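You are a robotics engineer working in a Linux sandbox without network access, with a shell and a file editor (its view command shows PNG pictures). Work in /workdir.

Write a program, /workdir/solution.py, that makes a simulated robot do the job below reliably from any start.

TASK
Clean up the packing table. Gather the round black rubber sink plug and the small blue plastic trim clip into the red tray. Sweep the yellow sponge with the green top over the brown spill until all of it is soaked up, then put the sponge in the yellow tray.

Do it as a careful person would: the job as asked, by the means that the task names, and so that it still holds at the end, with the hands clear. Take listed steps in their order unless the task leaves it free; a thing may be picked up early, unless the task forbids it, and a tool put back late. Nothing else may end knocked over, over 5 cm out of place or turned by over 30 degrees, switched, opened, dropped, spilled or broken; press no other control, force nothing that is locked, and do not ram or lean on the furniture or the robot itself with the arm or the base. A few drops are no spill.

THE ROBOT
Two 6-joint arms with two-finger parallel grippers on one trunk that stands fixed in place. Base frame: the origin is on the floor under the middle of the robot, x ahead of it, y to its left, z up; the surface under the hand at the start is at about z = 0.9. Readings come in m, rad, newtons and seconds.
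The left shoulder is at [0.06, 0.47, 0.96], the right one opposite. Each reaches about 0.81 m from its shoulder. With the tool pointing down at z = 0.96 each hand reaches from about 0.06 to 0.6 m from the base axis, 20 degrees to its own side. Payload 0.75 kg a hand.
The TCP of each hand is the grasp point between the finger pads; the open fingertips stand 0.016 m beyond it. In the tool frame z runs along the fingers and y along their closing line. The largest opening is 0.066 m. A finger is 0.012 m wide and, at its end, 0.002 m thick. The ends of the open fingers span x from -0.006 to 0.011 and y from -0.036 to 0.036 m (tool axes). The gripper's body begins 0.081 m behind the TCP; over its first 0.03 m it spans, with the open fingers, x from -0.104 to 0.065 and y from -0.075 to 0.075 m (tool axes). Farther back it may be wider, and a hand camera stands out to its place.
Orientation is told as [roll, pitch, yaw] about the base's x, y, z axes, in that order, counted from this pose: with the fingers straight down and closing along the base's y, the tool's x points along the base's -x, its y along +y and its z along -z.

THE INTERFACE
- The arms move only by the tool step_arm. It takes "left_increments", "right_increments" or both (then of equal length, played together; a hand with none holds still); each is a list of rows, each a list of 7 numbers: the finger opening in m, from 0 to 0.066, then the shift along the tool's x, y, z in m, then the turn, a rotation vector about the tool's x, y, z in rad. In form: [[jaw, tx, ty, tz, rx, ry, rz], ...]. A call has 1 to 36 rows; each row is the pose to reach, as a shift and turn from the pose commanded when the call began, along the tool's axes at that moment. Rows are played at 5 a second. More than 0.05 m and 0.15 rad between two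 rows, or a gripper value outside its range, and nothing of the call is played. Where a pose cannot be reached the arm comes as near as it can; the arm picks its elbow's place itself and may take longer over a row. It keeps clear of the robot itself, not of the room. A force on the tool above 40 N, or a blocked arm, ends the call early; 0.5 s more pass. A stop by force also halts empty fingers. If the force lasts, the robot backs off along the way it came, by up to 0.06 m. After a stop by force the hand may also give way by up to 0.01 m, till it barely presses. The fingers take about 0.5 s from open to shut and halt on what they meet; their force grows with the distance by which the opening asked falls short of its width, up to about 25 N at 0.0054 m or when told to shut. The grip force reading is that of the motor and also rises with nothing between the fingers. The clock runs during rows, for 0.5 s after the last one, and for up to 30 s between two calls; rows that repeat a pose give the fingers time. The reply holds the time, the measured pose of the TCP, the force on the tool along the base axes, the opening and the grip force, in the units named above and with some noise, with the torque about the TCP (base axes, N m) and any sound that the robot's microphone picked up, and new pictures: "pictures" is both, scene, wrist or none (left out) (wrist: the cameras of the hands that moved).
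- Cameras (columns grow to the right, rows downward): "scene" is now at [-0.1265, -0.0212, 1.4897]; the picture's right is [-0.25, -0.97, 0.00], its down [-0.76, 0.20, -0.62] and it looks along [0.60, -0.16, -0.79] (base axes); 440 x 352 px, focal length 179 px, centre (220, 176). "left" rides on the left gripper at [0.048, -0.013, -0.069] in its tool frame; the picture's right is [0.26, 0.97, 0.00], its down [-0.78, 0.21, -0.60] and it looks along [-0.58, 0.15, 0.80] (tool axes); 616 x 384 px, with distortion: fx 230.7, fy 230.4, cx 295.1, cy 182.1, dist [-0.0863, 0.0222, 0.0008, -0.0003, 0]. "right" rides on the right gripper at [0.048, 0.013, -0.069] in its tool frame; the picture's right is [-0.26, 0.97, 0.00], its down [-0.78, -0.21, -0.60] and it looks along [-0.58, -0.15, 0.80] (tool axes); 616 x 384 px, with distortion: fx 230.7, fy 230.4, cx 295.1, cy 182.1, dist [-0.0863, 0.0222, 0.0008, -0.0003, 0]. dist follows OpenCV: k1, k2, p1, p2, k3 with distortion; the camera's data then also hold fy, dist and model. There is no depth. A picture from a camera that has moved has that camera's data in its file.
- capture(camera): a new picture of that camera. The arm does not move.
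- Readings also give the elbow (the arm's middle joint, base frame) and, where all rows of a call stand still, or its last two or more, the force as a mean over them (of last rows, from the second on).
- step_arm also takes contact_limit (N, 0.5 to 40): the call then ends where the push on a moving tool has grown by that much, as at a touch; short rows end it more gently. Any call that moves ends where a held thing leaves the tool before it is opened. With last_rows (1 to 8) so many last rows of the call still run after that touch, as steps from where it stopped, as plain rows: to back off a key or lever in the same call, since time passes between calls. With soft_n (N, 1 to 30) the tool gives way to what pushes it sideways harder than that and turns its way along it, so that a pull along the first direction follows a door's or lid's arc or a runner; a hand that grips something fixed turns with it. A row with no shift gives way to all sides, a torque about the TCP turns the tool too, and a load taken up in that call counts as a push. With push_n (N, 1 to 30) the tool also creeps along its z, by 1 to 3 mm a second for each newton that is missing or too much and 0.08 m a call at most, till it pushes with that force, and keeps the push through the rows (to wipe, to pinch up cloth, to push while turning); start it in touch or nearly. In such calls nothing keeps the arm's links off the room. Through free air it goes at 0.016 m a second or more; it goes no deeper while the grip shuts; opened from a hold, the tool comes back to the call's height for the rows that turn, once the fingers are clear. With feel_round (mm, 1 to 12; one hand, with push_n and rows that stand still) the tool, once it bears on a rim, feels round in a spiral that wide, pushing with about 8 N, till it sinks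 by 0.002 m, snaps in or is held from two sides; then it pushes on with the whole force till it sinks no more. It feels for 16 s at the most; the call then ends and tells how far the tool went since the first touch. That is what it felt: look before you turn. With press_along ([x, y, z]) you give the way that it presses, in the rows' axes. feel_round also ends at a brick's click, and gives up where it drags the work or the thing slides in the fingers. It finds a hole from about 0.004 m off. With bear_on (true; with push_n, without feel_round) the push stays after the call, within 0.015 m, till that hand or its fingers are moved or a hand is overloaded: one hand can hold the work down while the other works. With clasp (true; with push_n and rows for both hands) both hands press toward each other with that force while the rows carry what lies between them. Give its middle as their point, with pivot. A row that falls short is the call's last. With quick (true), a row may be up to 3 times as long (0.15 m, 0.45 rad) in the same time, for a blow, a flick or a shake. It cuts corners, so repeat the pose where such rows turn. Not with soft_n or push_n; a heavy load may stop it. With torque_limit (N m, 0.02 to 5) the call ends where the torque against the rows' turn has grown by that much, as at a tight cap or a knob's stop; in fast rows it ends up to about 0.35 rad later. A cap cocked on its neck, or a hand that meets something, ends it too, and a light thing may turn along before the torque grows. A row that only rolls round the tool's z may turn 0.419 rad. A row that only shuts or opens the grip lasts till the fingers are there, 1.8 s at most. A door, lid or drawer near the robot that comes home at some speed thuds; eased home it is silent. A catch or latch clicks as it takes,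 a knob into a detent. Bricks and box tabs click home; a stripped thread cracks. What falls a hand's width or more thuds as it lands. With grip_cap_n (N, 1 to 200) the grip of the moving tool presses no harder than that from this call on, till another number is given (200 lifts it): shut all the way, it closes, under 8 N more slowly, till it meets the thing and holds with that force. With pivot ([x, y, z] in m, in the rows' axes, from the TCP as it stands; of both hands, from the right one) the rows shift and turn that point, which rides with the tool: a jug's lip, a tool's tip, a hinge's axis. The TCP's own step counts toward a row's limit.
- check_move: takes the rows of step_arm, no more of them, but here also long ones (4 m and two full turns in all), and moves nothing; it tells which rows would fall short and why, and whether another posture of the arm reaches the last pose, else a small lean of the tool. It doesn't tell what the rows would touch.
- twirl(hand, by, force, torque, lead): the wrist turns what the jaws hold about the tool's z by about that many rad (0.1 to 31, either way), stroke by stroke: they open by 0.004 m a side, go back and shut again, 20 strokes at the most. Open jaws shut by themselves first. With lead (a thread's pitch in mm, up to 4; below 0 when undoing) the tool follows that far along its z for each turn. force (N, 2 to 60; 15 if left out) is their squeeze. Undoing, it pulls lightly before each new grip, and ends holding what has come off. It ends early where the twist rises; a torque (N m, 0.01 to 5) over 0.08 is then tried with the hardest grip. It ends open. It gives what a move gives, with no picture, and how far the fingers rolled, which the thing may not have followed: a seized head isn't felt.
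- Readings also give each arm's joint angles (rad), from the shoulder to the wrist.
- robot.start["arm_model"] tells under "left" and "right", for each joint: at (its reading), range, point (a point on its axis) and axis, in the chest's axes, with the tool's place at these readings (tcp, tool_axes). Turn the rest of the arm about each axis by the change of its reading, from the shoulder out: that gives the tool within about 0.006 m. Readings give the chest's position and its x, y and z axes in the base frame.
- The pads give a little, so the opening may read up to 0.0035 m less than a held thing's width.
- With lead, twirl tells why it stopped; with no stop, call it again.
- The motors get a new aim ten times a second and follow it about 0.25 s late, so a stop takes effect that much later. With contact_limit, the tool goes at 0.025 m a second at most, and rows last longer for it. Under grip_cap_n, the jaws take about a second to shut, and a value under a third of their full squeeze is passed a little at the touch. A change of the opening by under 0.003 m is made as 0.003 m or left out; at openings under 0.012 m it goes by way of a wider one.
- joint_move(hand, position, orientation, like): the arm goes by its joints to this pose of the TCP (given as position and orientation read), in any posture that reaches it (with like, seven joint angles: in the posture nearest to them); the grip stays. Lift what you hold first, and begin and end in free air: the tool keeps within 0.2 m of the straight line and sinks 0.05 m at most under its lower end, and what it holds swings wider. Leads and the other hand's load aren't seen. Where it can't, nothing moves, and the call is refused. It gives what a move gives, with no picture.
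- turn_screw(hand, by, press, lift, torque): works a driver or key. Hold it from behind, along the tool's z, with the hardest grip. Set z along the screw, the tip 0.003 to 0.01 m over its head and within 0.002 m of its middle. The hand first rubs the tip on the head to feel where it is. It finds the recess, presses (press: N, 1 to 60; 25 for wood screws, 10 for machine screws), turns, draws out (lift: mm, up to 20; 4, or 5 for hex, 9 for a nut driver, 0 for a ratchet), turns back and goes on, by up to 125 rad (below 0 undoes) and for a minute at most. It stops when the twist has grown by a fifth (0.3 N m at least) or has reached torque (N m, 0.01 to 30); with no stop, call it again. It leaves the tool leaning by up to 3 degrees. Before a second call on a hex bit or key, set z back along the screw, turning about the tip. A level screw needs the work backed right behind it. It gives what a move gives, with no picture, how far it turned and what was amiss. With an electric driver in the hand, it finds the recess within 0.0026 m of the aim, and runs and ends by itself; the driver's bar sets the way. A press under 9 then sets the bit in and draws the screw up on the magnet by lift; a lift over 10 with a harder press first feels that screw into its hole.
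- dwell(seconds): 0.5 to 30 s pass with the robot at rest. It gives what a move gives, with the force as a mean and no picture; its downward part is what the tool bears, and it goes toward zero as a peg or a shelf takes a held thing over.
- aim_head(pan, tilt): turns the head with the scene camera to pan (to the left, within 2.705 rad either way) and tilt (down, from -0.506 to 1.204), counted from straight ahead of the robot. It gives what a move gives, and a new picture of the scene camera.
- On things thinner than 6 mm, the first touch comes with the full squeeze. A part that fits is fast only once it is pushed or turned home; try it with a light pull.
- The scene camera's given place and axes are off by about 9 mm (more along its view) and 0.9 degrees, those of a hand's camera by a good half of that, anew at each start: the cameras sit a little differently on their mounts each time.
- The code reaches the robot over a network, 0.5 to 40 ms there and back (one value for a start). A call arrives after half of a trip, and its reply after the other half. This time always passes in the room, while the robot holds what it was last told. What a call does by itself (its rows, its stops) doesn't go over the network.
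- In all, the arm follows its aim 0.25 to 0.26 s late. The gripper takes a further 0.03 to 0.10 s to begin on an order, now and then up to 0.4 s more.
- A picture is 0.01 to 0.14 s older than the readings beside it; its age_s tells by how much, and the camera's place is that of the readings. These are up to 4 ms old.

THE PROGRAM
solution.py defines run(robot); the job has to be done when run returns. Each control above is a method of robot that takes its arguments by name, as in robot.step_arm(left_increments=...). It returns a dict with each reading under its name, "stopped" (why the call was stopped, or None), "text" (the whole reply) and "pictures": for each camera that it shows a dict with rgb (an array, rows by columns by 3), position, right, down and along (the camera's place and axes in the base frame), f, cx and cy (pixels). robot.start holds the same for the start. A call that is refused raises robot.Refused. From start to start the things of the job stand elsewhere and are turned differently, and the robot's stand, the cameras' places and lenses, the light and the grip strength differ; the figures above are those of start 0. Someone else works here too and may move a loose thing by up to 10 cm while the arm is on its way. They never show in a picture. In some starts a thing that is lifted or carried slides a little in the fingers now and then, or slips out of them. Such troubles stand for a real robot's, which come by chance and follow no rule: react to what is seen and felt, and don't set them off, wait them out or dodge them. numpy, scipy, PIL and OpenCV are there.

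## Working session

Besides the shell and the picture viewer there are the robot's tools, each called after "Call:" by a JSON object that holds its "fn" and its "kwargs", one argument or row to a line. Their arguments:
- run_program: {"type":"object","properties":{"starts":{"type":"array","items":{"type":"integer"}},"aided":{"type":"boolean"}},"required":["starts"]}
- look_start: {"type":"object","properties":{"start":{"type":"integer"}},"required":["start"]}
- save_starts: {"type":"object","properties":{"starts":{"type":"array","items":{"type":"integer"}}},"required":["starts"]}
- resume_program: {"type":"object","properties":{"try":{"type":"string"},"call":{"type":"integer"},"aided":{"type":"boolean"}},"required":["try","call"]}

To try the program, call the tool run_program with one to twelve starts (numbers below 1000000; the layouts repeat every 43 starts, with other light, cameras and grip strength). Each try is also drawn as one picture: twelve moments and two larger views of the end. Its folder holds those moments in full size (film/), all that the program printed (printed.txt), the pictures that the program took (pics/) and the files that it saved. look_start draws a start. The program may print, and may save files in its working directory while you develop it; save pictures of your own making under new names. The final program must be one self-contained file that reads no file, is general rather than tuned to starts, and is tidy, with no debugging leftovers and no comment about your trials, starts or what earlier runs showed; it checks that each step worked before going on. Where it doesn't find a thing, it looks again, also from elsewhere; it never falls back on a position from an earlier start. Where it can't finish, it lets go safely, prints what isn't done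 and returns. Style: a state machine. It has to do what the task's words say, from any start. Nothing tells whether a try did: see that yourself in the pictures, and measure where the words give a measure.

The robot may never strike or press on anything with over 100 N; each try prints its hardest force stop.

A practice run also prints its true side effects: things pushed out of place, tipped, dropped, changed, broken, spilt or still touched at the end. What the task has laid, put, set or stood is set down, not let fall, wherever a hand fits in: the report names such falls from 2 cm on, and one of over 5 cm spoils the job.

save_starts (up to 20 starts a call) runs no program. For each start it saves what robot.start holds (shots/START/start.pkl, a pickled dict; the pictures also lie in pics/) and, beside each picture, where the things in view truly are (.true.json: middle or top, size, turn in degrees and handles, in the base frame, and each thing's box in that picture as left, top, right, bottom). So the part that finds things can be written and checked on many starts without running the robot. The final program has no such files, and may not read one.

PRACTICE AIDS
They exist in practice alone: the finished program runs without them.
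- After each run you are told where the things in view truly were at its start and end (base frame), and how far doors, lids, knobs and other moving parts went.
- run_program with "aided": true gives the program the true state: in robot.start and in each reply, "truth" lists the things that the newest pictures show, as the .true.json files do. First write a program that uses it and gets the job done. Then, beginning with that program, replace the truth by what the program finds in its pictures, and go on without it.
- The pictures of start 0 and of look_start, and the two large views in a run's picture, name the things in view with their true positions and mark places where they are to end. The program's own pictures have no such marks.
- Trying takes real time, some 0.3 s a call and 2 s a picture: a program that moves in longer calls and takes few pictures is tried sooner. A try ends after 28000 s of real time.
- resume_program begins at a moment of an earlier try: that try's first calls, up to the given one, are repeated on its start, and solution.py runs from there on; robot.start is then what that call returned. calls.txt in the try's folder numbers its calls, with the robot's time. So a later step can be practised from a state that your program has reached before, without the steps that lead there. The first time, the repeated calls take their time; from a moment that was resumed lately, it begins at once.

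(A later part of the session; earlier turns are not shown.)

```bash
cd /workdir && cat src/b_seeing.py
```

```text
# ---------------------------------------------------------------- seeing

class View:
    """One picture, scaled so that the table is white, with its camera."""

    def __init__(self, picture):
        self.position = np.array(picture["position"], float)
        self.pivot = self.position
        self.axes = np.column_stack([picture["right"], picture["down"], picture["along"]])
        self.f = picture["f"]
        self.lens = np.array([[self.f, 0, picture["cx"]], [0, picture.get("fy", self.f), picture["cy"]], [0, 0, 1]])
        self.dist = np.array(picture.get("dist", np.zeros(5)), float)
        rgb = np.asarray(picture["rgb"], np.float32)
        sample = rgb[::4, ::4].reshape(-1, 3)
        pale = sample[sample.min(1) >= 0.65 * sample.max(1)]
        white = np.median(pale[pale.max(1) >= np.percentile(pale.max(1), 70)], 0)
        self.image = cv2.GaussianBlur(rgb, (0, 0), 0.6) / np.maximum(white, 1)
        self.glare = rgb[..., :2].min(2) >= 250
        self.fingers = np.zeros(rgb.shape[:2], bool)

    def mask(self, colour):
        r, g, b = cv2.split(self.image)
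        high = self.image.max(2)
        if colour == "red":
            found = (r - np.maximum(g, b) > 0.25 * r) & (r > 0.2) & (g - b < 0.3 * (r - b))
            found = cv2.morphologyEx(found.astype(np.uint8), cv2.MORPH_OPEN, np.ones((3, 3))) > 0
        elif colour == "green":
            found = (g - np.maximum(r, b) > 0.02 + 0.05 * g) & (g > 0.12)
        elif colour == "yellow":
            found = (np.minimum(r, g) - b > 0.3 * high) & (high > 0.35) & (g > 0.7 * r) & (g < 1.15 * r)
        elif colour == "blue":
            found = (b - r > 0.07 + 0.1 * b) & (b > 1.08 * g)
        else:
            found = (high < 0.55) & (high - self.image.min(2) < 0.13)
        return found & ~self.fingers

    def flat(self, pixels):
        """Pixels as points on the ideal picture plane at distance 1."""
        pixels = np.asarray(pixels, float).reshape(-1, 1, 2)
        return cv2.undistortPointsIter(pixels, self.lens, self.dist, None, None, (3, 20, 1e-7))[:, 0]

    def rays(self, pixels):
        flat = self.flat(pixels)
        return np.c_[flat, np.ones(len(flat))] @ self.axes.T

    def on_table(self, pixels, height=0.0):
        rays = self.rays(pixels)
        reach = (TABLE + height - self.position[Z]) / np.minimum(rays[:, Z], -1e-3)
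        return self.position[:2] + rays[:, :2] * reach[:, None]

    def project(self, points, error=(0.0, 0.0, 0.0)):
        """Points on the ideal picture plane, given the camera's error: tilt about x, tilt about y, height."""
        tilt = rot([error[X], error[Y], 0])
        position = self.pivot + tilt @ (self.position - self.pivot) + UP * error[Z]
        seen = (points - position) @ (tilt @ self.axes)
        return seen[:, :2] / np.maximum(seen[:, 2:], 1e-3)

    def silhouette(self, points, error=(0.0, 0.0, 0.0)):
        return hull(self.project(points, error))

    def sample(self, layer, flat, missing=0.0):
        """What a layer of the picture holds at points of the ideal picture plane."""
        rays = np.c_[np.clip(flat, -3, 3), np.ones(len(flat))]
        pixels = cv2.projectPoints(rays, np.zeros(3), np.zeros(3), self.lens, self.dist)[0][:, 0]
        return map_coordinates(layer.astype(np.float32), pixels.T[::-1], order=1, cval=missing)

    def blobs(self, colour):
        contours, links = cv2.findContours(self.mask(colour).astype(np.uint8), cv2.RETR_CCOMP, cv2.CHAIN_APPROX_NONE)
        return [c[:, 0] for k, c in enumerate(contours) if links[0, k, 3] < 0 and len(c) >= 4]

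    def edge(self, contour, convex):
        """A blob's outline to a fraction of a pixel, without the stretches where something hides it."""
        tangent = (np.roll(contour, -2, 0) - np.roll(contour, 2, 0)).astype(float)
        normal = np.c_[-tangent[:, 1], tangent[:, 0]] / (np.linalg.norm(tangent, axis=1)[:, None] + 1e-9)
        across = contour[:, None] + np.linspace(-3, 4, 15)[None, :, None] * normal[:, None]
        where = [across[..., 1], across[..., 0]]
        colour = np.stack([map_coordinates(c, where, order=1, mode="nearest") for c in cv2.split(self.image)], -1)
        inner, outer = colour[:, :2].mean(1), colour[:, -2:].mean(1)
        step = inner - outer
        share = np.einsum("ijk,ik->ij", colour - outer[:, None], step) / ((step ** 2).sum(1)[:, None] + 1e-9)
        points = contour + normal * (np.clip(share, 0, 1).sum(1) * 0.5 - 3.25)[:, None]
        good = (outer.max(1) > 0.4) & (np.abs(step).max(1) > 0.15)
        good &= map_coordinates(self.fingers.astype(float), where, order=0, cval=1.0).max(1) == 0
        if convex:
            border = cv2.convexHull(contour)
            good &= np.array([cv2.pointPolygonTest(border, (float(u), float(v)), True) < 2 for u, v in contour])
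        return points[good]


@dataclass
class Blob:
    place: np.ndarray
    match: float
    contour: np.ndarray


@dataclass
class Fit:
    shape: Thing
    place: np.ndarray
    error: np.ndarray
    misfit: float


def in_work_area(xy):
    return 0.15 < xy[X] < 0.80 and abs(xy[Y]) < 0.6


def candidates(view, thing):
    """The blobs of the thing's colour, best first by how well they match its outline at their distance."""
    middle = np.vstack(thing.parts)[:, Z].mean()
    found = []
    for contour in view.blobs(thing.colour):
        border = hull((contour[:, None] + [[-0.5, 0], [0.5, 0], [0, -0.5], [0, 0.5]]).reshape(-1, 2))
        xy = view.on_table(centroid(border), middle)[0]
        shape = view.flat(border)
        extent = np.ptp(shape, axis=0).max() / np.ptp(view.project(np.vstack(thing.placed([*xy, 0]))), axis=0).max()
        if not (in_work_area(xy) and 0.25 < extent < 3):
            continue
        filled = (cv2.contourArea(contour) + len(contour) / 2) / cv2.contourArea(border.astype(np.float32))
        best = Blob(np.r_[xy, 0], 0.0, contour)
        for yaw in np.arange(0, max(thing.period, 0.1), math.pi / 18):
            model = view.silhouette(np.vstack(thing.placed([*xy, yaw])))
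            match = min(1.0, filled / 0.7) * overlap(shape, model + centroid(shape) - centroid(model))
            if match > best.match:
                best = Blob(np.r_[xy, yaw], match, contour)
        found.append(best)
    return sorted(found, key=lambda blob: -blob.match)


def fit_outline(view, thing, points, start, doubt):
    """Fits the thing's place, and the camera's error within its doubt, to points of an outline."""
    def misfit(x):
        return view.f * np.min([outside(points, view.silhouette(part, x[3:])) for part in thing.placed(x)], 0)

    def cost(x):
        off = misfit(x)
        robust = np.sign(off) * np.sqrt(2 * np.log1p(off ** 2 / 2))
        return np.r_[robust * math.sqrt(min(1.0, 30 / len(points))) / 0.6, x[3:] / doubt, x[2] - start[2]]

    scale = [0.002, 0.002, 0.05, 0.01, 0.01, 0.002]
    x = least_squares(cost, np.r_[start, 0, 0, 0], x_scale=scale, max_nfev=40).x
    return Fit(thing, x[:3], x[3:], float(np.percentile(np.abs(misfit(x)), 65)))


def inner_points(view, thing, place, error=(0.0, 0.0, 0.0)):
    shapes = [view.silhouette(part, error) for part in thing.placed(place)]
    low, high = np.vstack(shapes).min(0), np.vstack(shapes).max(0)
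    grid = low + (high - low) * np.mgrid[0:1:30j, 0:1:30j].reshape(2, -1).T
    return grid[np.min([outside(grid, shape) for shape in shapes], 0) <= 0]


def support(view, thing, fit):
    """The shares of a fitted thing's silhouette that show its colour, and that show something else."""
    points = inner_points(view, thing, fit.place, fit.error)
    if len(points) == 0:
        return 0.0, 1.0
    coloured = view.mask(thing.colour)
    legible = coloured | ~view.glare
    other = legible & ~coloured & ~view.fingers & (view.image.max(2) > 0.4)
    total = max(view.sample(legible, points).sum(), 0.5 * len(points))
    return view.sample(coloured, points).sum() / total, view.sample(other, points).sum() / total


def measure(view, thing, doubt, near=None, within=0.16):
    """The best fit of the thing in a picture, or None where nothing there bears it out."""
    blobs = [b for b in candidates(view, thing) if b.match > 0.12 and (near is None or distance(b.place, near) < within)]
    for blob in blobs[:3]:
        points = view.edge(blob.contour, len(thing.parts) == 1)
        if len(points) < 12:
            continue
        turns = np.arange(0, max(thing.period, 0.1), min(thing.period, math.pi) / 3 or 1.0)
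        starts = [blob.place + [0, 0, turn] for turn in turns] + ([] if near is None else [np.array(near)])
        fit = min((fit_outline(view, thing, view.flat(points), start, doubt) for start in starts), key=lambda f: f.misfit)
        shown, belied = support(view, thing, fit)
        dbg('    fit', thing.name, fit.place, 'err', np.degrees(fit.error[:2]).round(1), round(fit.error[2], 4), 'match %.2f misfit %.2f shown %.2f belied %.2f' % (blob.match, fit.misfit, shown, belied))
        allowed = 0.7 + 0.0005 * view.f / np.linalg.norm(view.position - [*fit.place[:2], TABLE])
        if fit.misfit < allowed and shown > 0.35 and belied < 0.4 and (np.abs(fit.error) < 4 * np.array(doubt) + 0.01).all():
            return fit
    return thing.upset and measure(view, thing.upset, doubt, near, within)


def refine_carton(view, place):
    """The carton's place by its red end and bands, where the picture shows enough of them."""
    points = inner_points(view, CARTON, place)
    for contour in sorted(view.blobs("red"), key=len, reverse=True)[:3]:
        edge = view.edge(contour, convex=True)
        if len(edge) > 100 and (outside(points, hull(view.flat(contour))) < 0).mean() > 0.1:
            fit = fit_outline(view, CARTON, view.flat(edge), place, (0.003, 0.003, 0.001))
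            dbg('    carton', place, fit.place, round(fit.misfit, 2))
            if fit.misfit < 1.0 and distance(fit.place, place) < 0.05:
                return fit.place
    return place


def stains(view, centre, radius, level):
    """The patches of table round a centre that are browner than the rest, as table points, the widest first."""
    steps = np.arange(-radius, radius, STAIN_GRID)
    grid = np.stack(np.meshgrid(steps, steps, indexing="ij"), -1).reshape(-1, 2) + centre[:2]
    flat = view.project(np.c_[grid, np.full(len(grid), TABLE)])
    r, g, b = cv2.split(view.image)
    strong = (view.image.min(2) < 0.45 * view.image.max(2)) | (view.image.max(2) < 0.55) | view.mask("red")
    hidden = cv2.dilate(strong.astype(np.uint8), np.ones((5, 5)))
    bare = view.sample(hidden, flat, missing=1.0) < 0.5
    if not bare.any():
        return []
    brown = view.sample((r - b) / np.maximum(r, 0.1), flat)
    found = bare & (brown > np.median(brown[bare]) + level) & (view.sample(g - b - 0.3 * (r - b), flat) > 0)
    found = found.reshape(len(steps), -1).astype(np.uint8)
    count, labels = cv2.connectedComponents(found)
    width = cv2.distanceTransform(np.pad(found, 1), cv2.DIST_L2, 3)[1:-1, 1:-1]
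    patches = sorted(range(1, count), key=lambda k: -width[labels == k].max())
    return [grid[labels.ravel() == k] for k in patches if (labels == k).sum() >= 4]


def find_spill(view, centre, radius, places):
    """The spill as table points, or None. Tints on and round the things at these places don't count."""
    for patch in stains(view, centre, radius, 0.1)[:3]:
        middle = np.r_[patch.mean(0), TABLE]
        if len(patch) * STAIN_GRID ** 2 > 0.0008 and np.ptp(patch, axis=0).max() < 0.16 \
                and all(thing.gap(middle, place) > 0.015 for thing, place in places.items()):
            return patch
    return None


def remains_of(view, spill):
    """What is still brown where the spill was, as table points."""
    border = hull(spill)
    patches = [p for p in stains(view, spill.mean(0), 0.09, 0.08) if outside(p, border).min() < 0.008]
    return np.vstack([np.empty((0, 2)), *patches])


@dataclass
class Lie:
    """How the sponge lies: the middle of its top, and the top's normal."""
    top: np.ndarray
    normal: np.ndarray

    def level(self, tilt):
        return self.normal[Z] > math.cos(tilt) and self.top[Z] < TABLE + SPONGE.size[Z] + 0.018

    def lifted_from(self, resting):
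        raised = self.top[Z] - resting.top[Z]
        return raised > 0.008 or (raised > 0.001 and np.linalg.norm(self.normal - resting.normal) > 0.09)


def sponge_lie(view, near):
    """The lie of the sponge near a place, however it leans, or None."""
    view.pivot = np.r_[near[:2], TABLE + SPONGE.size[Z]]
    fit = measure(view, SPONGE, (0.2, 0.2, 0.015), near)
    if fit is None:
        return None
    tilt = rot([fit.error[X], fit.error[Y], 0])
    lie = Lie(view.pivot + tilt.T @ [*(fit.place[:2] - near[:2]), -fit.error[Z]], tilt.T @ UP)
    dbg('    lie', lie.top, lie.normal[:2], 'tilt %.1f' % math.degrees(math.acos(lie.normal[Z])))
    return lie
```

```bash
cd /workdir && cat src/c_arm.py
```

```text
# ---------------------------------------------------------------- one arm

class Setback(Exception):
    """A step did not work out."""


class Hand:
    """One arm with its camera. Poses are corrected by what the pictures tell of the readings' errors."""

    def __init__(self, robot, side):
        self.robot, self.side, self.jaw = robot, side, OPEN
        model = robot.start["arm_model"][side]
        joints = np.array(model["point"]) + robot.start["chest position"]
        self.shoulder = joints[1]
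        self.upper_arm = np.linalg.norm(joints[3] - joints[1])
        self.forearm = np.linalg.norm(joints[5] - joints[3])
        self.length = np.linalg.norm(np.array(model["tcp"]) - model["point"][5])
        self.twist, self.rise = np.eye(3), 0.0
        self.mount, self.calibrations, self.backdrop = np.zeros(3), 0, 0.0
        self.load, self.places, self.shapes = None, {}, {}
        self.read(robot.start)
        self.sent = self.reading
        self.look()

    def read(self, reply):
        axes = Rotation.from_euler("xyz", reply[self.side + "_orientation"]).as_matrix() @ DOWN
        self.reading = (np.array(reply[self.side + "_position"], float), axes)
        self.force = np.array(reply.get(self.side + "_mean force", reply[self.side + "_force"]))
        self.width = reply[self.side + "_grip_width"]
        self.squeeze = reply[self.side + "_finger_force"]
        self.picture = (reply.get("pictures") or {}).get(self.side)

    def bearing(self, xy):
        return math.atan2(xy[Y] - self.shoulder[Y], xy[X] - self.shoulder[X])

    def to_pose(self, position, axes):
        roll, pitch, yaw = Rotation.from_matrix(self.twist @ axes @ DOWN).as_euler("xyz")
        bearing = self.bearing(position)
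        return np.r_[position + UP * self.rise, bearing + wrap(yaw - bearing), -pitch, roll]

    def from_pose(self, pose):
        return pose[..., :3] - UP * self.rise, self.twist.T @ tool_axes(pose)

    @property
    def pose(self):
        return self.to_pose(*self.reading)

    @property
    def tips(self):
        return drawn_back(self.pose, -TIP)[:3]

    @property
    def aim(self):
        return self.to_pose(*self.sent)

    def slack(self, poses):
        """For each pose, the arm's length to spare, up to what is ample; negative where the wrist can't bend so."""
        position, axes = self.from_pose(poses)
        wrist = position - self.length * axes[..., Z] - self.shoulder
        span = np.linalg.norm(wrist, axis=1)
        bearing = np.arctan2(wrist[:, Y], wrist[:, X])
        elbow = (span ** 2 + self.forearm ** 2 - self.upper_arm ** 2) / (2 * span * self.forearm)
        slope = np.arcsin(wrist[:, Z] / span) - np.arccos(np.clip(elbow, -1, 1))
        forearm = np.c_[np.cos(bearing) * np.cos(slope), np.sin(bearing) * np.cos(slope), np.sin(slope)]
        bends = (span > 0.2) & ((forearm * axes[..., Z]).sum(1) > math.cos(2.15)) & (np.abs(poses[:, YAW] - bearing) < 2.7)
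        return np.where(bends, np.minimum(self.upper_arm + self.forearm - span, AMPLE_SLACK), -1.0)

    def within_reach(self, pose):
        """The pose with the fingers tilted away from the shoulder by as little as makes it easy to reach."""
        aside = self.bearing(pose) - pose[YAW]
        tilts = np.arange(0, max(0.9 - pose[LEAN], 0.05), 0.01)
        poses = pose + np.outer(tilts, [0, 0, 0, 0, math.cos(aside), math.sin(aside)])
        return poses[np.argmax(self.slack(poses))]

    def above(self, xy, back):
        """A pose from which the camera has xy in full view, with the fingertips so far from it."""
        yaw = self.bearing(xy)
        poses = np.array([pointing(xy[:2] - 0.1 * back * heading(yaw), 0, yaw, lean, back) for lean in np.arange(0, 1.0, 0.02)])
        slack = self.slack(poses)
        if slack.max() < LEAST_SLACK:
            raise Setback("it lies out of reach")
        return poses[np.argmax(slack)]

    def holding(self):
        if self.load is SPONGE:
            return self.squeeze > 1.5
        return self.load is not None and self.width > 0.003

    def move(self, *waypoints, jaw=None, stride=0.03, rest=1, look=False, **options):
        """Goes straight from waypoint to waypoint. Raises a Setback when blocked or when the load is lost."""
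        self.jaw = self.jaw if jaw is None else float(np.clip(jaw, 0, OPEN))
        path = [self.aim]
        for goal in waypoints:
            change = goal - path[-1]
            count = math.ceil(max(np.linalg.norm(change[:3]), 0.23 * np.abs(change[3:]).sum(), stride) / stride)
            path += list(np.linspace(path[-1], goal, count + 1)[1:])
        path = path[1:] + [path[-1]] * rest
        for first in range(0, len(path), 36):
            origin, axes = self.sent
            part = [self.from_pose(pose) for pose in path[first:first + 36]]
            rows = [[self.jaw, *(axes.T @ (p - origin)), *Rotation.from_matrix(axes.T @ a).as_rotvec()] for p, a in part]
            pictures = "wrist" if look and first + 36 >= len(path) else "none"
            reply = self.robot.step_arm(**{self.side + "_increments": np.array(rows).tolist()}, pictures=pictures, **options)
            self.read(reply)
            stopped = reply["stopped"] or ("out of reach" if "out of reach" in reply["text"] else "")
            self.sent = self.reading if stopped else part[-1]
            if self.load and not self.holding():
                raise Setback(f"the {self.load.name} slipped out of the fingers")
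            false_alarm = re.search(r"row (\d+).*held thing", stopped)
            if false_alarm and waypoints:
                return self.move(*path[first + int(false_alarm[1]):], stride=stride, look=look)
            if stopped and waypoints:
                raise Setback(f"the {self.side} arm was stopped on its way")

    def nudge(self, goal, **options):
        """Moves by what the readings lack of the goal, which makes up for the soft joints."""
        self.move(self.aim + goal - self.pose, **options)

    def settle(self, goal):
        for _ in range(4):
            self.nudge(goal)
            if np.abs(goal - self.pose)[:3].max() < 0.002:
                return

    def creep(self, tips):
        """Goes slowly up or down, without the jump of a joint that has stuck, till the fingertips are at this z."""
        way = np.sign(tips - self.tips[Z])
        for _ in range(20):
            if way * (tips - self.tips[Z]) < 0.001:
                return
            self.move(self.within_reach(shifted(self.aim, up=0.005 * way)), stride=0.002)

    def travel(self, goal, height=0.1 + SAG, **options):
        """Goes to a pose with the TCP at least so high over the table on the way."""
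        start, end = (shifted(pose, up=max(0.0, TABLE + height - pose[Z])) for pose in (self.aim, goal))
        count = 2 + int(distance(start, end) / 0.06 + abs(end[YAW] - start[YAW]) / 0.5)
        route = [self.within_reach(pose) for pose in np.linspace(start, end, count)]
        self.move(*route, self.within_reach(goal), **options)

    def rise_by(self, height, **options):
        pressing = max(0.0, self.pose[Z] - self.aim[Z])
        self.move(self.within_reach(shifted(self.aim, up=height + pressing)), **options)

    def lower(self, goal, beyond=0.008):
        """Comes down to a pose, or a little beyond, till the hand meets something. Gives the height left over."""
        for _ in range(20):
            before = self.pose[Z]
            left = before - goal[Z]
            if left < 0.001 - beyond:
                break
            step = float(np.clip(left - 0.004, 0.004, 0.01))
            if left > 0.008:
                self.nudge(shifted(goal, up=left - step), rest=2)
            else:
                self.move(shifted(self.aim, up=-step), rest=2)
            if before - self.pose[Z] < 0.6 * step and self.force[Z] > 9:
                self.move(shifted(self.aim, up=min((self.force[Z] - 7) / 2300, 0.008)))
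                break
        dbg('    lowered, off', self.pose - goal)
        return self.pose[Z] - goal[Z]

    def release(self, opening=OPEN):
        self.load = None
        self.move(jaw=opening, rest=3)

    def shift_jaw(self, opening, still):
        """Changes the opening while the left (1) or the right (-1) finger stays where it is."""
        for jaw in np.linspace(self.jaw, opening, 5)[1:]:
            self.move(shifted(self.aim, left=still * (self.jaw - jaw) / 2), jaw=jaw)

    def look(self):
        if self.picture is None:
            self.move(look=True)
        view = View(self.picture)
        position, axes = self.reading
        if self.width > OPEN - 0.001:
            if self.calibrations < CALIBRATIONS:
                self.backdrop = np.maximum(self.backdrop, view.image.max(2))
                self.calibrate(view)
            view.fingers = cv2.dilate((self.backdrop < 0.55).astype(np.uint8), np.ones((3, 3))) > 0
        view.pivot = position + UP * self.rise
        view.position = view.pivot + self.twist @ (view.position - position + axes @ self.mount)
        view.axes = self.twist @ view.axes
        return view

    def calibrate(self, view):
        """Finds where the camera sits on the hand from the corners of the two open fingertips."""
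        position, axes = self.reading
        dark = cv2.resize(self.backdrop, None, fx=4, fy=4) < 0.55
        corners = []
        for inward, left in ((1, 95), (-1, 295)):
            window = dark[4 * 60:4 * 220, 4 * left:4 * (left + 200)].astype(np.uint8)
            count, labels, stats, _ = cv2.connectedComponentsWithStats(window)
            if count < 2:
                return
            v, u = np.nonzero(labels == 1 + np.argmax(stats[1:, cv2.CC_STAT_AREA]))
            sideways = 1.0 if (inward == 1) == (self.side == "left") else 0.2
            k = np.argmax(inward * sideways * u - v)
            corners.append([(u[k] - 1.5) / 4 + left, (v[k] - 1.5) / 4 + 60])
        rays = view.rays(corners) @ axes
        pair = np.column_stack([-rays[0], rays[1]])
        depths = np.linalg.lstsq(pair, [0, OPEN, 0], rcond=None)[0]
        mount = np.array([0.006, 0.0, TIP]) - depths @ rays / 2 - axes.T @ (view.position - position)
        if np.linalg.norm(pair @ depths - [0, OPEN, 0]) < 0.0015 and np.linalg.norm(mount) < 0.028:
            self.mount = mount
            self.calibrations += 1
        dbg('    calibrate', self.side, self.calibrations, mount, np.linalg.norm(pair @ depths - [0, OPEN, 0]).round(4))

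    def see(self, thing, near, doubt=FINE):
        """The thing's place in the hand's picture, or None. What the fit tells of the hand's errors is kept."""
        fit = measure(self.look(), thing, doubt, near)
        if fit is None:
            return None
        self.twist = rot([fit.error[X], fit.error[Y], 0]) @ self.twist
        self.rise += fit.error[Z]
        self.places[thing], self.shapes[thing] = fit.place, fit.shape
        dbg('    see', thing.name, 'UPSET' * (fit.shape is not thing), fit.place, 'twist', np.degrees(cv2.Rodrigues(self.twist)[0].ravel()).round(1), 'rise %.4f' % self.rise)
        return fit.place

    def confirm(self, thing, within=0.012):
        """Measures a thing anew. Raises a Setback unless it is still where it was."""
        before = self.places[thing]
        place = self.see(thing, before)
        if place is None or distance(place, before) > within:
            raise Setback(f"the {thing.name} is not where it was")
        return place

    def sponge_ahead(self, level):
        """How far ahead of the fingertips the sponge's middle is. `level` is a pose in which it lay on the table."""
        view, pose = self.look(), self.pose
        turn = tool_axes(level) @ tool_axes(pose).T
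        view.position, view.axes = level[:3] + turn @ (view.position - pose[:3]), turn @ view.axes
        rows, columns = np.nonzero(view.mask("green"))
        top = view.on_table(np.c_[columns, rows], GREEN_FROM) if len(rows) else np.empty((0, 2))
        points = in_frame(top, drawn_back(level, -TIP)[[X, Y, YAW]])
        along = points[(np.abs(points[:, Y]) < 0.015) & (np.abs(points[:, X]) < 0.1), X]
        if len(along) < 200:
            raise Setback("the sponge is not between the fingers")
        dbg('    ahead', np.percentile(along, 0.5) + SPONGE.size[X], np.percentile(along, 99.5) - SPONGE.size[X])
        return float(np.percentile(along, 0.5) + SPONGE.size[X])

    @property
    def obstacles(self):
        return {thing: self.places[thing] for thing in (RED_TRAY, YELLOW_TRAY, CARTON) if thing in self.places}
```

```bash
cd /workdir && cat src/d_planning.py
```

```text
# ---------------------------------------------------------------- choosing poses

def hand_outline(opening):
    """Points on the fingers and on the gripper's body, in the tool's axes."""
    fingers = [[x, side * (opening / 2 + thick), TIP - s] for s in np.arange(0, 0.085, 0.005) for side in (1, -1)
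               for x in (-0.006 - 0.28 * s, 0, 0.006 + 0.3 * s) for thick in (0, min(0.002 + 0.55 * s, 0.04))]
    body = itertools.product(np.linspace(-0.104, 0.065, 7), np.linspace(-0.075, 0.075, 7), [-0.081])
    camera = itertools.product((0.047, 0.073), (-0.028, 0, 0.028), [-0.065])
    return np.array(fingers), np.array([*body, *camera])


def carried(poses, points):
    return poses[:, None, :3] + np.einsum("nij,pj->npi", tool_axes(poses), points)


def clearance(poses, opening, obstacles, tray=None):
    """For each pose, the room round the hand. The fingers are to go inside `tray`, one of the obstacles."""
    fingers, body = (carried(poses, points) for points in hand_outline(opening))
    gaps = [body[..., Z].min(1) - TABLE]
    for thing, place in obstacles.items():
        gaps += [thing.gap(fingers, place, thing is tray).min(1), thing.gap(body, place).min(1)]
    return np.min(gaps, 0)


def choose(slack, room, cost, ample=0.012):
    """The index of the option that is easiest to reach and has the most room, up to what is ample, for its cost."""
    if slack.max() < LEAST_SLACK:
        raise Setback("it lies out of reach")
    best = int(np.argmax(np.where(slack >= LEAST_SLACK, 0.5 * slack + np.minimum(room, ample) - cost, -np.inf)))
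    dbg('    choose: slack %.4f room %.4f cost %.4f' % (slack[best], room[best], cost[best]))
    return best


def plan_pick(hand, shape, place, opening, obstacles):
    """The pose for pinching a small part, with the fingertips on the table."""
    bearing = hand.bearing(place)
    if not shape.period:
        yaws = [(bearing + turn, 0.002 * abs(turn)) for turn in np.linspace(-1.75, 1.75, 15)]
    else:
        yaws = [(bearing + wrap(place[2] + quarter * math.pi / 2 + skew - bearing), 0.012 * abs(skew) + 0.01 * (quarter % 2))
                for quarter in range(4) for skew in (-0.4, -0.2, 0, 0.2, 0.4)]
        yaws = [(yaw, cost + 0.001 * abs(yaw - bearing)) for yaw, cost in yaws]
    poses, costs, waist = [], [], 0.014 if shape is UPSET_PLUG else 0.008
    for (yaw, cost), lean, short in itertools.product(yaws, np.arange(-0.2, 0.9, 0.025), (0, 0.006)):
        ahead = waist * math.tan(lean) - 0.006 * math.sin(lean) * abs(math.tan(lean)) - short
        poses.append(pointing(place[:2] + ahead * heading(yaw), 0.006 * abs(math.sin(lean)), yaw, lean))
        costs.append(cost + 0.01 * abs(lean) + short)
    poses = np.array(poses)
    return poses[choose(hand.slack(poses), clearance(poses, opening, obstacles), np.array(costs))]


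def plan_set_down(hand, part, grip, opening, tray, obstacles, neighbour):
    """The pose for setting a part on the red tray's floor, to one side, clear of the part that is there."""
    bearing = hand.bearing(tray)
    steps = np.linspace(-0.032, 0.032, 9)
    spots = tray[:2] + np.array(list(itertools.product(steps, steps))) @ rot(UP * tray[2])[:2, :2].T
    yaws = bearing + wrap(tray[2] - bearing, math.pi / 8) + np.arange(-4, 5) * math.pi / 8
    leans = np.arange(0, 0.9, 0.08)
    options = np.array([[*spot, yaw, lean] for spot, yaw, lean in itertools.product(spots, yaws, leans)])
    xy, yaw, lean = options[:, :2], options[:, 2], options[:, 3]
    radius = part.size[:2].max()
    height = WALL + np.maximum(0.006 * np.sin(lean), radius * np.abs(np.sin(lean - grip[LEAN])))
    poses = np.array([pointing(*option) for option in zip(xy, height, yaw, lean)])
    slack = hand.slack(poses + [0, 0, 0.03, 0, 0, 0])
    room = np.full(len(poses), -1.0)
    room[slack > 0] = clearance(poses[slack > 0], opening, obstacles, RED_TRAY)
    room = np.minimum(room, RED_TRAY.size[X] - WALL - radius - np.abs(in_frame(xy, tray)).max(1))
    cost = 0.004 * np.abs(lean - grip[LEAN]) + 0.0005 * np.abs(yaw - bearing)
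    if neighbour is None:
        cost -= 0.35 * np.linalg.norm(xy - tray[:2], axis=1)
    else:
        cost -= 0.35 * np.minimum(np.linalg.norm(xy - neighbour[:2], axis=1), 0.045)
    return poses[choose(slack, room, cost, ample=0.005)]


def beside_sponge(place, yaw, lean, along):
    """A pose on the ramp that leads the fingers down on either side of the sponge, so far along it from its middle."""
    height = max(0.02 - 0.8 * (along + 0.05), GRIP_HEIGHT) + 0.006 * math.sin(lean)
    return shifted(pointing(place, height, yaw + wrap(place[2] - yaw, math.pi), lean), ahead=along)


def plan_slide(hand, place, wanted_lean, obstacles):
    """The yaw and lean for sliding the open fingers over an end of the sponge, the lean to grip it, and the room."""
    bearing = hand.bearing(place)
    options = [(bearing + wrap(place[2] + turn - bearing), min(lean, most), lean)
               for turn in (0, math.pi) for lean in np.arange(0, 0.66, 0.05) for most in (0.0, 0.1, 0.2, 0.4, 0.6)]
    poses = np.array([beside_sponge(place, yaw, lean, along) for yaw, first, last in options
                      for along, lean in ((-0.1, first), (-0.07, first), (-0.04, first), (-0.01, first), (0.0, last))])
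    slack = hand.slack(poses).reshape(len(options), -1).min(1)
    room = clearance(poses, OPEN, obstacles).reshape(len(options), -1).min(1)
    cost = [0.02 * abs(last - wanted_lean) + 0.01 * abs(first - 0.2) + 0.002 * abs(yaw - bearing)
            for yaw, first, last in options]
    best = choose(slack, room, np.array(cost))
    return *options[best], room[best]


def plan_wipe(hand, spill, grip, ahead, obstacles, nearness):
    """Strokes side by side that take the sponge over every point of the spill, each as its two end poses."""
    centre, plans, covers = spill.mean(0), [], []
    half = np.array([SPONGE.size[X] - 0.004, SPONGE_SQUEEZE / 2 + 0.002])
    rim = slab(2 * half[X], 2 * half[Y], 0.008, [0.0])[:, :2]
    rim = np.vstack([rim, (rim * [1, 0]), (rim * [0, 1])])
    for yaw in hand.bearing(centre) + np.linspace(-1.6, 1.6, 17):
        points = in_frame(spill, np.r_[centre, yaw])
        low, high = points.min(0), points.max(0)
        reach = max((high[Y] - low[Y]) / 2 - 0.005, 0.015)
        alongs = np.arange(min(low[X], high[X] - 0.06), high[X] - 0.005, 0.003)
        strokes, cover = [], np.full(len(points), -1.0)
        for left in (low[Y] + high[Y]) / 2 + np.linspace(-reach, reach, 5):
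            poses = np.array([shifted(np.r_[centre, grip[Z], yaw, grip[LEAN], grip[ROLL]], ahead=along - ahead, left=left)
                              for along in alongs])
            free = (hand.slack(poses) > LEAST_SLACK) & (clearance(poses, SPONGE_SQUEEZE, obstacles) > 0.004 - nearness)
            turn = rot(UP * yaw)[:2, :2]
            edges = poses[:, None, :2] + (rim + [ahead, 0]) @ turn.T
            edges = np.concatenate([edges, np.full((*edges.shape[:2], 1), TABLE)], -1)
            for thing, place in obstacles.items():
                free &= thing.gap(edges, place).min(1) > 0.008 - nearness
            if free.any():
                first = int(np.argmax(free))
                last = first + int(np.argmin(np.r_[free[first:], False])) - 1
                strokes.append((poses[first], poses[last]))
                inside = np.c_[points[:, X] - alongs[first] + half[X], alongs[last] + half[X] - points[:, X],
                               half[Y] - np.abs(points[:, Y] - left)]
                cover = np.maximum(cover, inside.min(1))
        plans.append(strokes)
        covers.append(min(cover.min(), 0.015) + 0.001 * len(strokes))
    best = choose(np.array([AMPLE_SLACK * bool(strokes) for strokes in plans]), np.zeros(len(plans)),
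                  0.001 * np.abs(np.linspace(-1.6, 1.6, 17)) - covers)
    return plans[best]


def plan_stow(hand, grip, ahead, tray):
    """The pose in which the held sponge meets the yellow tray's floor, and the one in which it has come to lie flat."""
    bearing = hand.bearing(tray)
    rim = slab(2 * SPONGE.size[X], 2 * SPONGE.size[Y], 0.008, [0.0])[:, :2]
    below = drawn_back(grip, -TIP)[Z] - TABLE
    touching, flat, rooms, costs = [], [], [], []
    for yaw in bearing + wrap(tray[2] - bearing, math.pi / 24) + np.arange(-10, 11) * math.pi / 24:
        edge = in_frame(tray[:2] + rim @ rot(UP * yaw)[:2, :2].T, tray)
        for tilt in np.arange(-0.3, 0.7, 0.025):
            end = -math.copysign(SPONGE.size[X], tilt)
            low_edge = rot(UP * tilt)[:2, :2] @ [ahead + end, -below]
            pose = pointing(tray[:2] - (ahead + 0.003) * heading(yaw), WALL + below, yaw, grip[LEAN] + tilt)
            flat.append(pose)
            touching.append(shifted(pose, up=-low_edge[1] - below, ahead=0.6 * (ahead + end - low_edge[0])))
            rooms.append(YELLOW_TRAY.size[X] - WALL - np.abs(edge).max())
            costs.append(0.015 * abs(tilt) + 0.0005 * abs(yaw - bearing))
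    flat = np.array(flat)
    room = np.minimum(rooms, clearance(flat, OPEN, {YELLOW_TRAY: tray}, YELLOW_TRAY))
    best = choose(hand.slack(flat + [0, 0, 0.01, 0, 0, 0]), room, np.array(costs))
    return touching[best], flat[best]


def plan_push(hand, place, obstacles, front):
    """The pose beside the sponge, and the step from it, that push the sponge to where the open fingers have room."""
    bearing = hand.bearing(place)
    poses, steps, costs = [], [], []
    for quarter, skew, length in itertools.product(range(4), (-0.5, 0, 0.5), (0.045, 0.09)):
        side = place[2] + quarter * math.pi / 2
        goal = place - [*(length * heading(side + skew)), 0]
        gap = min(thing.gap(np.vstack(SPONGE.placed(goal)), at).min() for thing, at in obstacles.items())
        if gap < 0.005 or goal[X] < min(place[X] - 0.01, front) or distance(goal, hand.shoulder) > 0.6:
            continue
        gain = min(plan_slide(hand, goal, 0.2, obstacles)[-1], 0.012)
        for turn, lean, apart in itertools.product((0, math.pi), np.arange(-0.4, 0.51, 0.1), (0.014, 0.009, 0.004)):
            overhang = max(0.0, 0.02 * lean * math.cos(turn))
            spot = place[:2] + (SPONGE.size[quarter % 2] + apart + overhang) * heading(side)
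            poses.append(pointing(spot, 0.014, bearing + wrap(side + turn - bearing), lean))
            steps.append(np.r_[-(length + 0.006) * heading(side + skew), 0, 0, 0, 0])
            awkward = 0.002 * abs(lean) + 0.001 * abs(poses[-1][YAW] - bearing) + 0.008 * abs(skew)
            costs.append(awkward + 0.05 * length - 0.5 * (gain + apart))
    if not poses:
        raise Setback("the sponge is hemmed in")
    poses = np.array(poses)
    best = choose(hand.slack(poses), clearance(poses, PUSHING, obstacles), np.array(costs), ample=0.006)
    return poses[best], steps[best]
```

```bash
cd /workdir && sed -n 1,240p src/e_job.py
```

```text
# ---------------------------------------------------------------- the job

class State(Enum):
    SURVEY = auto()
    FIND_PART = auto()
    PICK_PART = auto()
    SET_DOWN_PART = auto()
    FIND_TRAY = auto()
    MAP_SPILL = auto()
    FIND_SPONGE = auto()
    LEVEL_SPONGE = auto()
    FREE_SPONGE = auto()
    PICK_SPONGE = auto()
    WIPE = auto()
    CHECK_SPILL = auto()
    STOW_SPONGE = auto()
    LEAVE_SPONGE = auto()
    UNHOOK_SPONGE = auto()
    WITHDRAW = auto()
    DONE = auto()


PARKED = {"left": (0.22, 0.47, 1.12, -0.5, 0, 0), "right": (0.22, -0.47, 1.14, 0.5, 0, 0)}
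LOOKOUTS = {"left": ((0.30, 0.12), (0.27, 0.29), (0.44, 0.30), (0.43, 0.10), (0.22, 0.10), (0.32, -0.03)),
            "right": ((0.30, -0.25), (0.43, -0.22), (0.30, -0.08), (0.22, -0.22), (0.42, -0.06))}
WATCH = np.array([0.33, 0.27, 1.10, -1.0, 0, 0])
TABLE_MIDDLE = (0.43, -0.05)
SPONGE_CARRY = 0.07 + SAG
ATTEMPTS = 8


class Job:
    """The state machine. Each state is a method that checks its own outcome and gives the next state."""

    def __init__(self, robot):
        self.robot, self.faults = robot, (Setback, robot.Refused, ValueError, IndexError, cv2.error)
        self.left, self.right = Hand(robot, "left"), Hand(robot, "right")
        self.goals = [PLUG, CLIP, "spill", SPONGE]
        self.visits, self.undone = Counter(), []
        self.grip = self.spill = self.spill_outline = self.slide = self.lie = self.stowed = None
        self.spill_offset = self.tray_offset = self.witness = self.resting = self.front = None
        self.tray_found = False
        self.ahead = 0.0

    def run(self):
        state = State.SURVEY
        while state is not State.DONE:
            dbg('STATE', state.name)
            self.visits[state] += 1
            try:
                state = getattr(self, state.name.lower())() if self.visits[state] <= ATTEMPTS else self.give_up()
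            except self.faults as setback:
                print(f"{state.name}: {setback}")
                dbg('SETBACK', setback)
                if self.stowed is None:
                    self.make_safe(let_go=False)
                state = self.resume()
        print("Not done: " + ", ".join(self.undone) if self.undone else "The job is done.")

    def resume(self):
        """The state from which the present goal is pursued, by what the hands hold."""
        if not self.goals:
            return State.WITHDRAW
        if self.goals[0] in (PLUG, CLIP):
            return State.SET_DOWN_PART if self.left.load else State.FIND_PART
        if not self.tray_found:
            return State.FIND_TRAY
        if self.goals[0] == "spill" and self.spill is None:
            return State.MAP_SPILL
        if self.stowed is not None:
            return State.LEAVE_SPONGE
        if not self.right.load:
            return State.FIND_SPONGE
        return State.WIPE if self.goals[0] == "spill" else State.STOW_SPONGE

    def next_goal(self):
        self.goals.pop(0)
        self.visits.clear()
        return self.resume()

    def give_up(self):
        if not self.goals:
            self.undone.append("withdrawing the hands")
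            return State.DONE
        goal = self.goals[0]
        self.undone.append("wiping up the spill" if goal == "spill" else f"putting away the {goal.name}")
        self.stowed = None
        self.make_safe(let_go=goal != "spill")
        return self.next_goal()

    def make_safe(self, let_go):
        """Lifts the hands off the table. What they hold is kept, or set down where they are."""
        for hand in (self.left, self.right):
            try:
                if hand.holding() and let_go:
                    hand.lower(np.r_[hand.pose[:Z], self.grip[Z], hand.pose[YAW:]])
                if hand.load and (let_go or not hand.holding()):
                    hand.release(hand.width + 0.007)
                if hand is self.right and not hand.load and hand.jaw == SPONGE_SQUEEZE:
                    hand.release()
                height = self.grip[Z] + 0.05 if hand.load else TABLE + 0.1
                if hand.pose[Z] < height:
                    hand.rise_by(height - hand.pose[Z])
                if not hand.load and hand.jaw < OPEN:
                    hand.move(jaw=OPEN, rest=2)
            except self.faults as setback:
                print(f"While making the {hand.side} hand safe: {setback}")

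    # ---- finding things

    def park(self, hand):
        goal = hand.within_reach(np.array(PARKED[hand.side]))
        if distance(hand.aim, goal) > 0.01 and not hand.load:
            hand.travel(goal, height=0.18, look=hand.calibrations < CALIBRATIONS)
            if hand.calibrations < CALIBRATIONS:
                hand.look()

    def head_view(self):
        self.park(self.left)
        self.park(self.right)
        return View(self.robot.aim_head(pan=0.0, tilt=0.8)["pictures"]["scene"])

    def hints(self, hand, thing):
        """Where a thing may be: where it was last seen, and what the head and the lookouts show."""
        def likely(view):
            return [blob.place for blob in candidates(view, thing)[:2] if blob.match > 0.4]

        if thing in hand.places:
            yield hand.places[thing]
        if thing is not CLIP:
            yield from likely(self.head_view())
        for spot in LOOKOUTS[hand.side]:
            hand.travel(np.r_[spot, TABLE + 0.2, 0, 0, 0], look=True)
            yield from likely(hand.look())

    def locate(self, hand, thing):
        """Brings the hand's camera over a thing and measures its place. Gives None for a sponge that leans."""
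        small = thing in (PLUG, CLIP)
        for hint in self.hints(hand, thing):
            for _ in range(2):
                try:
                    hand.travel(hand.above(hint, 0.13 if small else 0.17), look=True)
                except Setback:
                    break
                if thing is SPONGE:
                    self.lie = sponge_lie(hand.look(), hint)
                    if self.lie is not None and not self.lie.level(0.16):
                        return None
                place = hand.see(thing, hint, FINE if small else COARSE)
                if place is None:
                    break
                if distance(place, hint) < 0.04:
                    return place
                hint = place
        raise Setback(f"the {thing.name} is nowhere to be seen")

    def survey(self):
        view = self.head_view()
        places = {}
        for thing in (RED_TRAY, YELLOW_TRAY, SPONGE, PLUG, CARTON_END):
            blobs = [b for b in candidates(view, thing) if b.match > 0.4
                     and all(distance(b.place, place) > 0.04 for place in places.values())]
            if blobs:
                places[thing] = blobs[0].place
        if CARTON_END in places:
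            end = places.pop(CARTON_END)
            away = heading(end[2]) * np.sign(heading(end[2]) @ (end[:2] - view.position[:2]))
            places[CARTON] = end + [*(CARTON.size[X] * away), 0]
        dbg('    head', {thing.name: place for thing, place in places.items()})
        self.front = min((place[X] for place in places.values()), default=TABLE_MIDDLE[X])
        self.left.places.update(places)
        self.right.places.update(places)
        return self.resume()

    # ---- gathering the plug and the clip

    def in_red_tray(self, part):
        tray = self.locate(self.left, RED_TRAY)
        blobs = [b for b in candidates(self.left.look(), part) if b.match > 0.3 and RED_TRAY.holds(tray, b.place)]
        dbg('    in tray', part.name, [(b.place, round(b.match, 2)) for b in blobs])
        if blobs:
            self.left.places[part] = blobs[0].place
        return bool(blobs)

    def find_part(self):
        if self.in_red_tray(self.goals[0]):
            return self.next_goal()
        self.locate(self.left, self.goals[0])
        return State.PICK_PART

    def pick_part(self):
        hand, part = self.left, self.goals[0]
        opening, least, most, gentle = (OPEN, 0.036, 0.054, 10) if part is PLUG else (0.042, 0.004, 0.027, 4)
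        place = hand.places[part]
        goal = plan_pick(hand, hand.shapes[part], place, opening, hand.obstacles)
        hand.travel(drawn_back(goal, 0.08), look=True)
        place = hand.confirm(part, within=0.025)
        goal = plan_pick(hand, hand.shapes[part], place, opening, hand.obstacles)
        hand.move(drawn_back(goal, 0.08), drawn_back(goal, 0.04), look=True)
        goal[:2] += hand.confirm(part)[:2] - place[:2]
        hand.move(jaw=opening)
        if hand.lower(goal) > 0.012:
            raise Setback(f"the fingers met something above the {part.name}")
        hand.move(jaw=0.0, rest=3, grip_cap_n=15)
        if not least < hand.width < most:
            hand.release(opening)
            raise Setback(f"the fingers missed the {part.name}")
        hand.load, self.grip = part, hand.pose
        hand.rise_by(0.005, grip_cap_n=gentle)
        return State.SET_DOWN_PART

    def set_down_part(self):
        hand, part = self.left, self.goals[0]
        height = self.grip[Z] - TABLE + RED_TRAY.size[Z] + 0.02 + SAG
        tray = hand.places[RED_TRAY] if self.visits[State.SET_DOWN_PART] < 3 else self.locate(hand, RED_TRAY)
        opening = min(hand.width + 0.007, OPEN)
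        lookout = shifted(hand.above(tray, 0.065), ahead=-0.035)
        hand.travel(np.r_[lookout[:Z], TABLE + height, lookout[YAW:]], height=height, look=True)
        tray = hand.confirm(RED_TRAY, within=0.03)
        neighbour = hand.places.get(PLUG) if part is CLIP else None
        goal = plan_set_down(hand, part, self.grip, opening, tray, hand.obstacles, neighbour)
        hand.travel(shifted(goal, up=0.05 + SAG), height=height)
        hand.nudge(shifted(goal, up=0.05))
        if hand.lower(goal) > 0.018:
            raise Setback(f"the {part.name} met something above the tray's floor")
        hand.release(opening)
        hand.rise_by(0.05 + SAG)
        hand.move(jaw=OPEN)
        hand.places.pop(part)
        if not self.in_red_tray(part):
            raise Setback(f"the {part.name} is not in the red tray")
        return self.next_goal()

    # ---- wiping up the spill

    def find_tray(self):
        """Both hands measure the yellow tray, so that the left can later look for the right."""
        left, right = self.left, self.right
```

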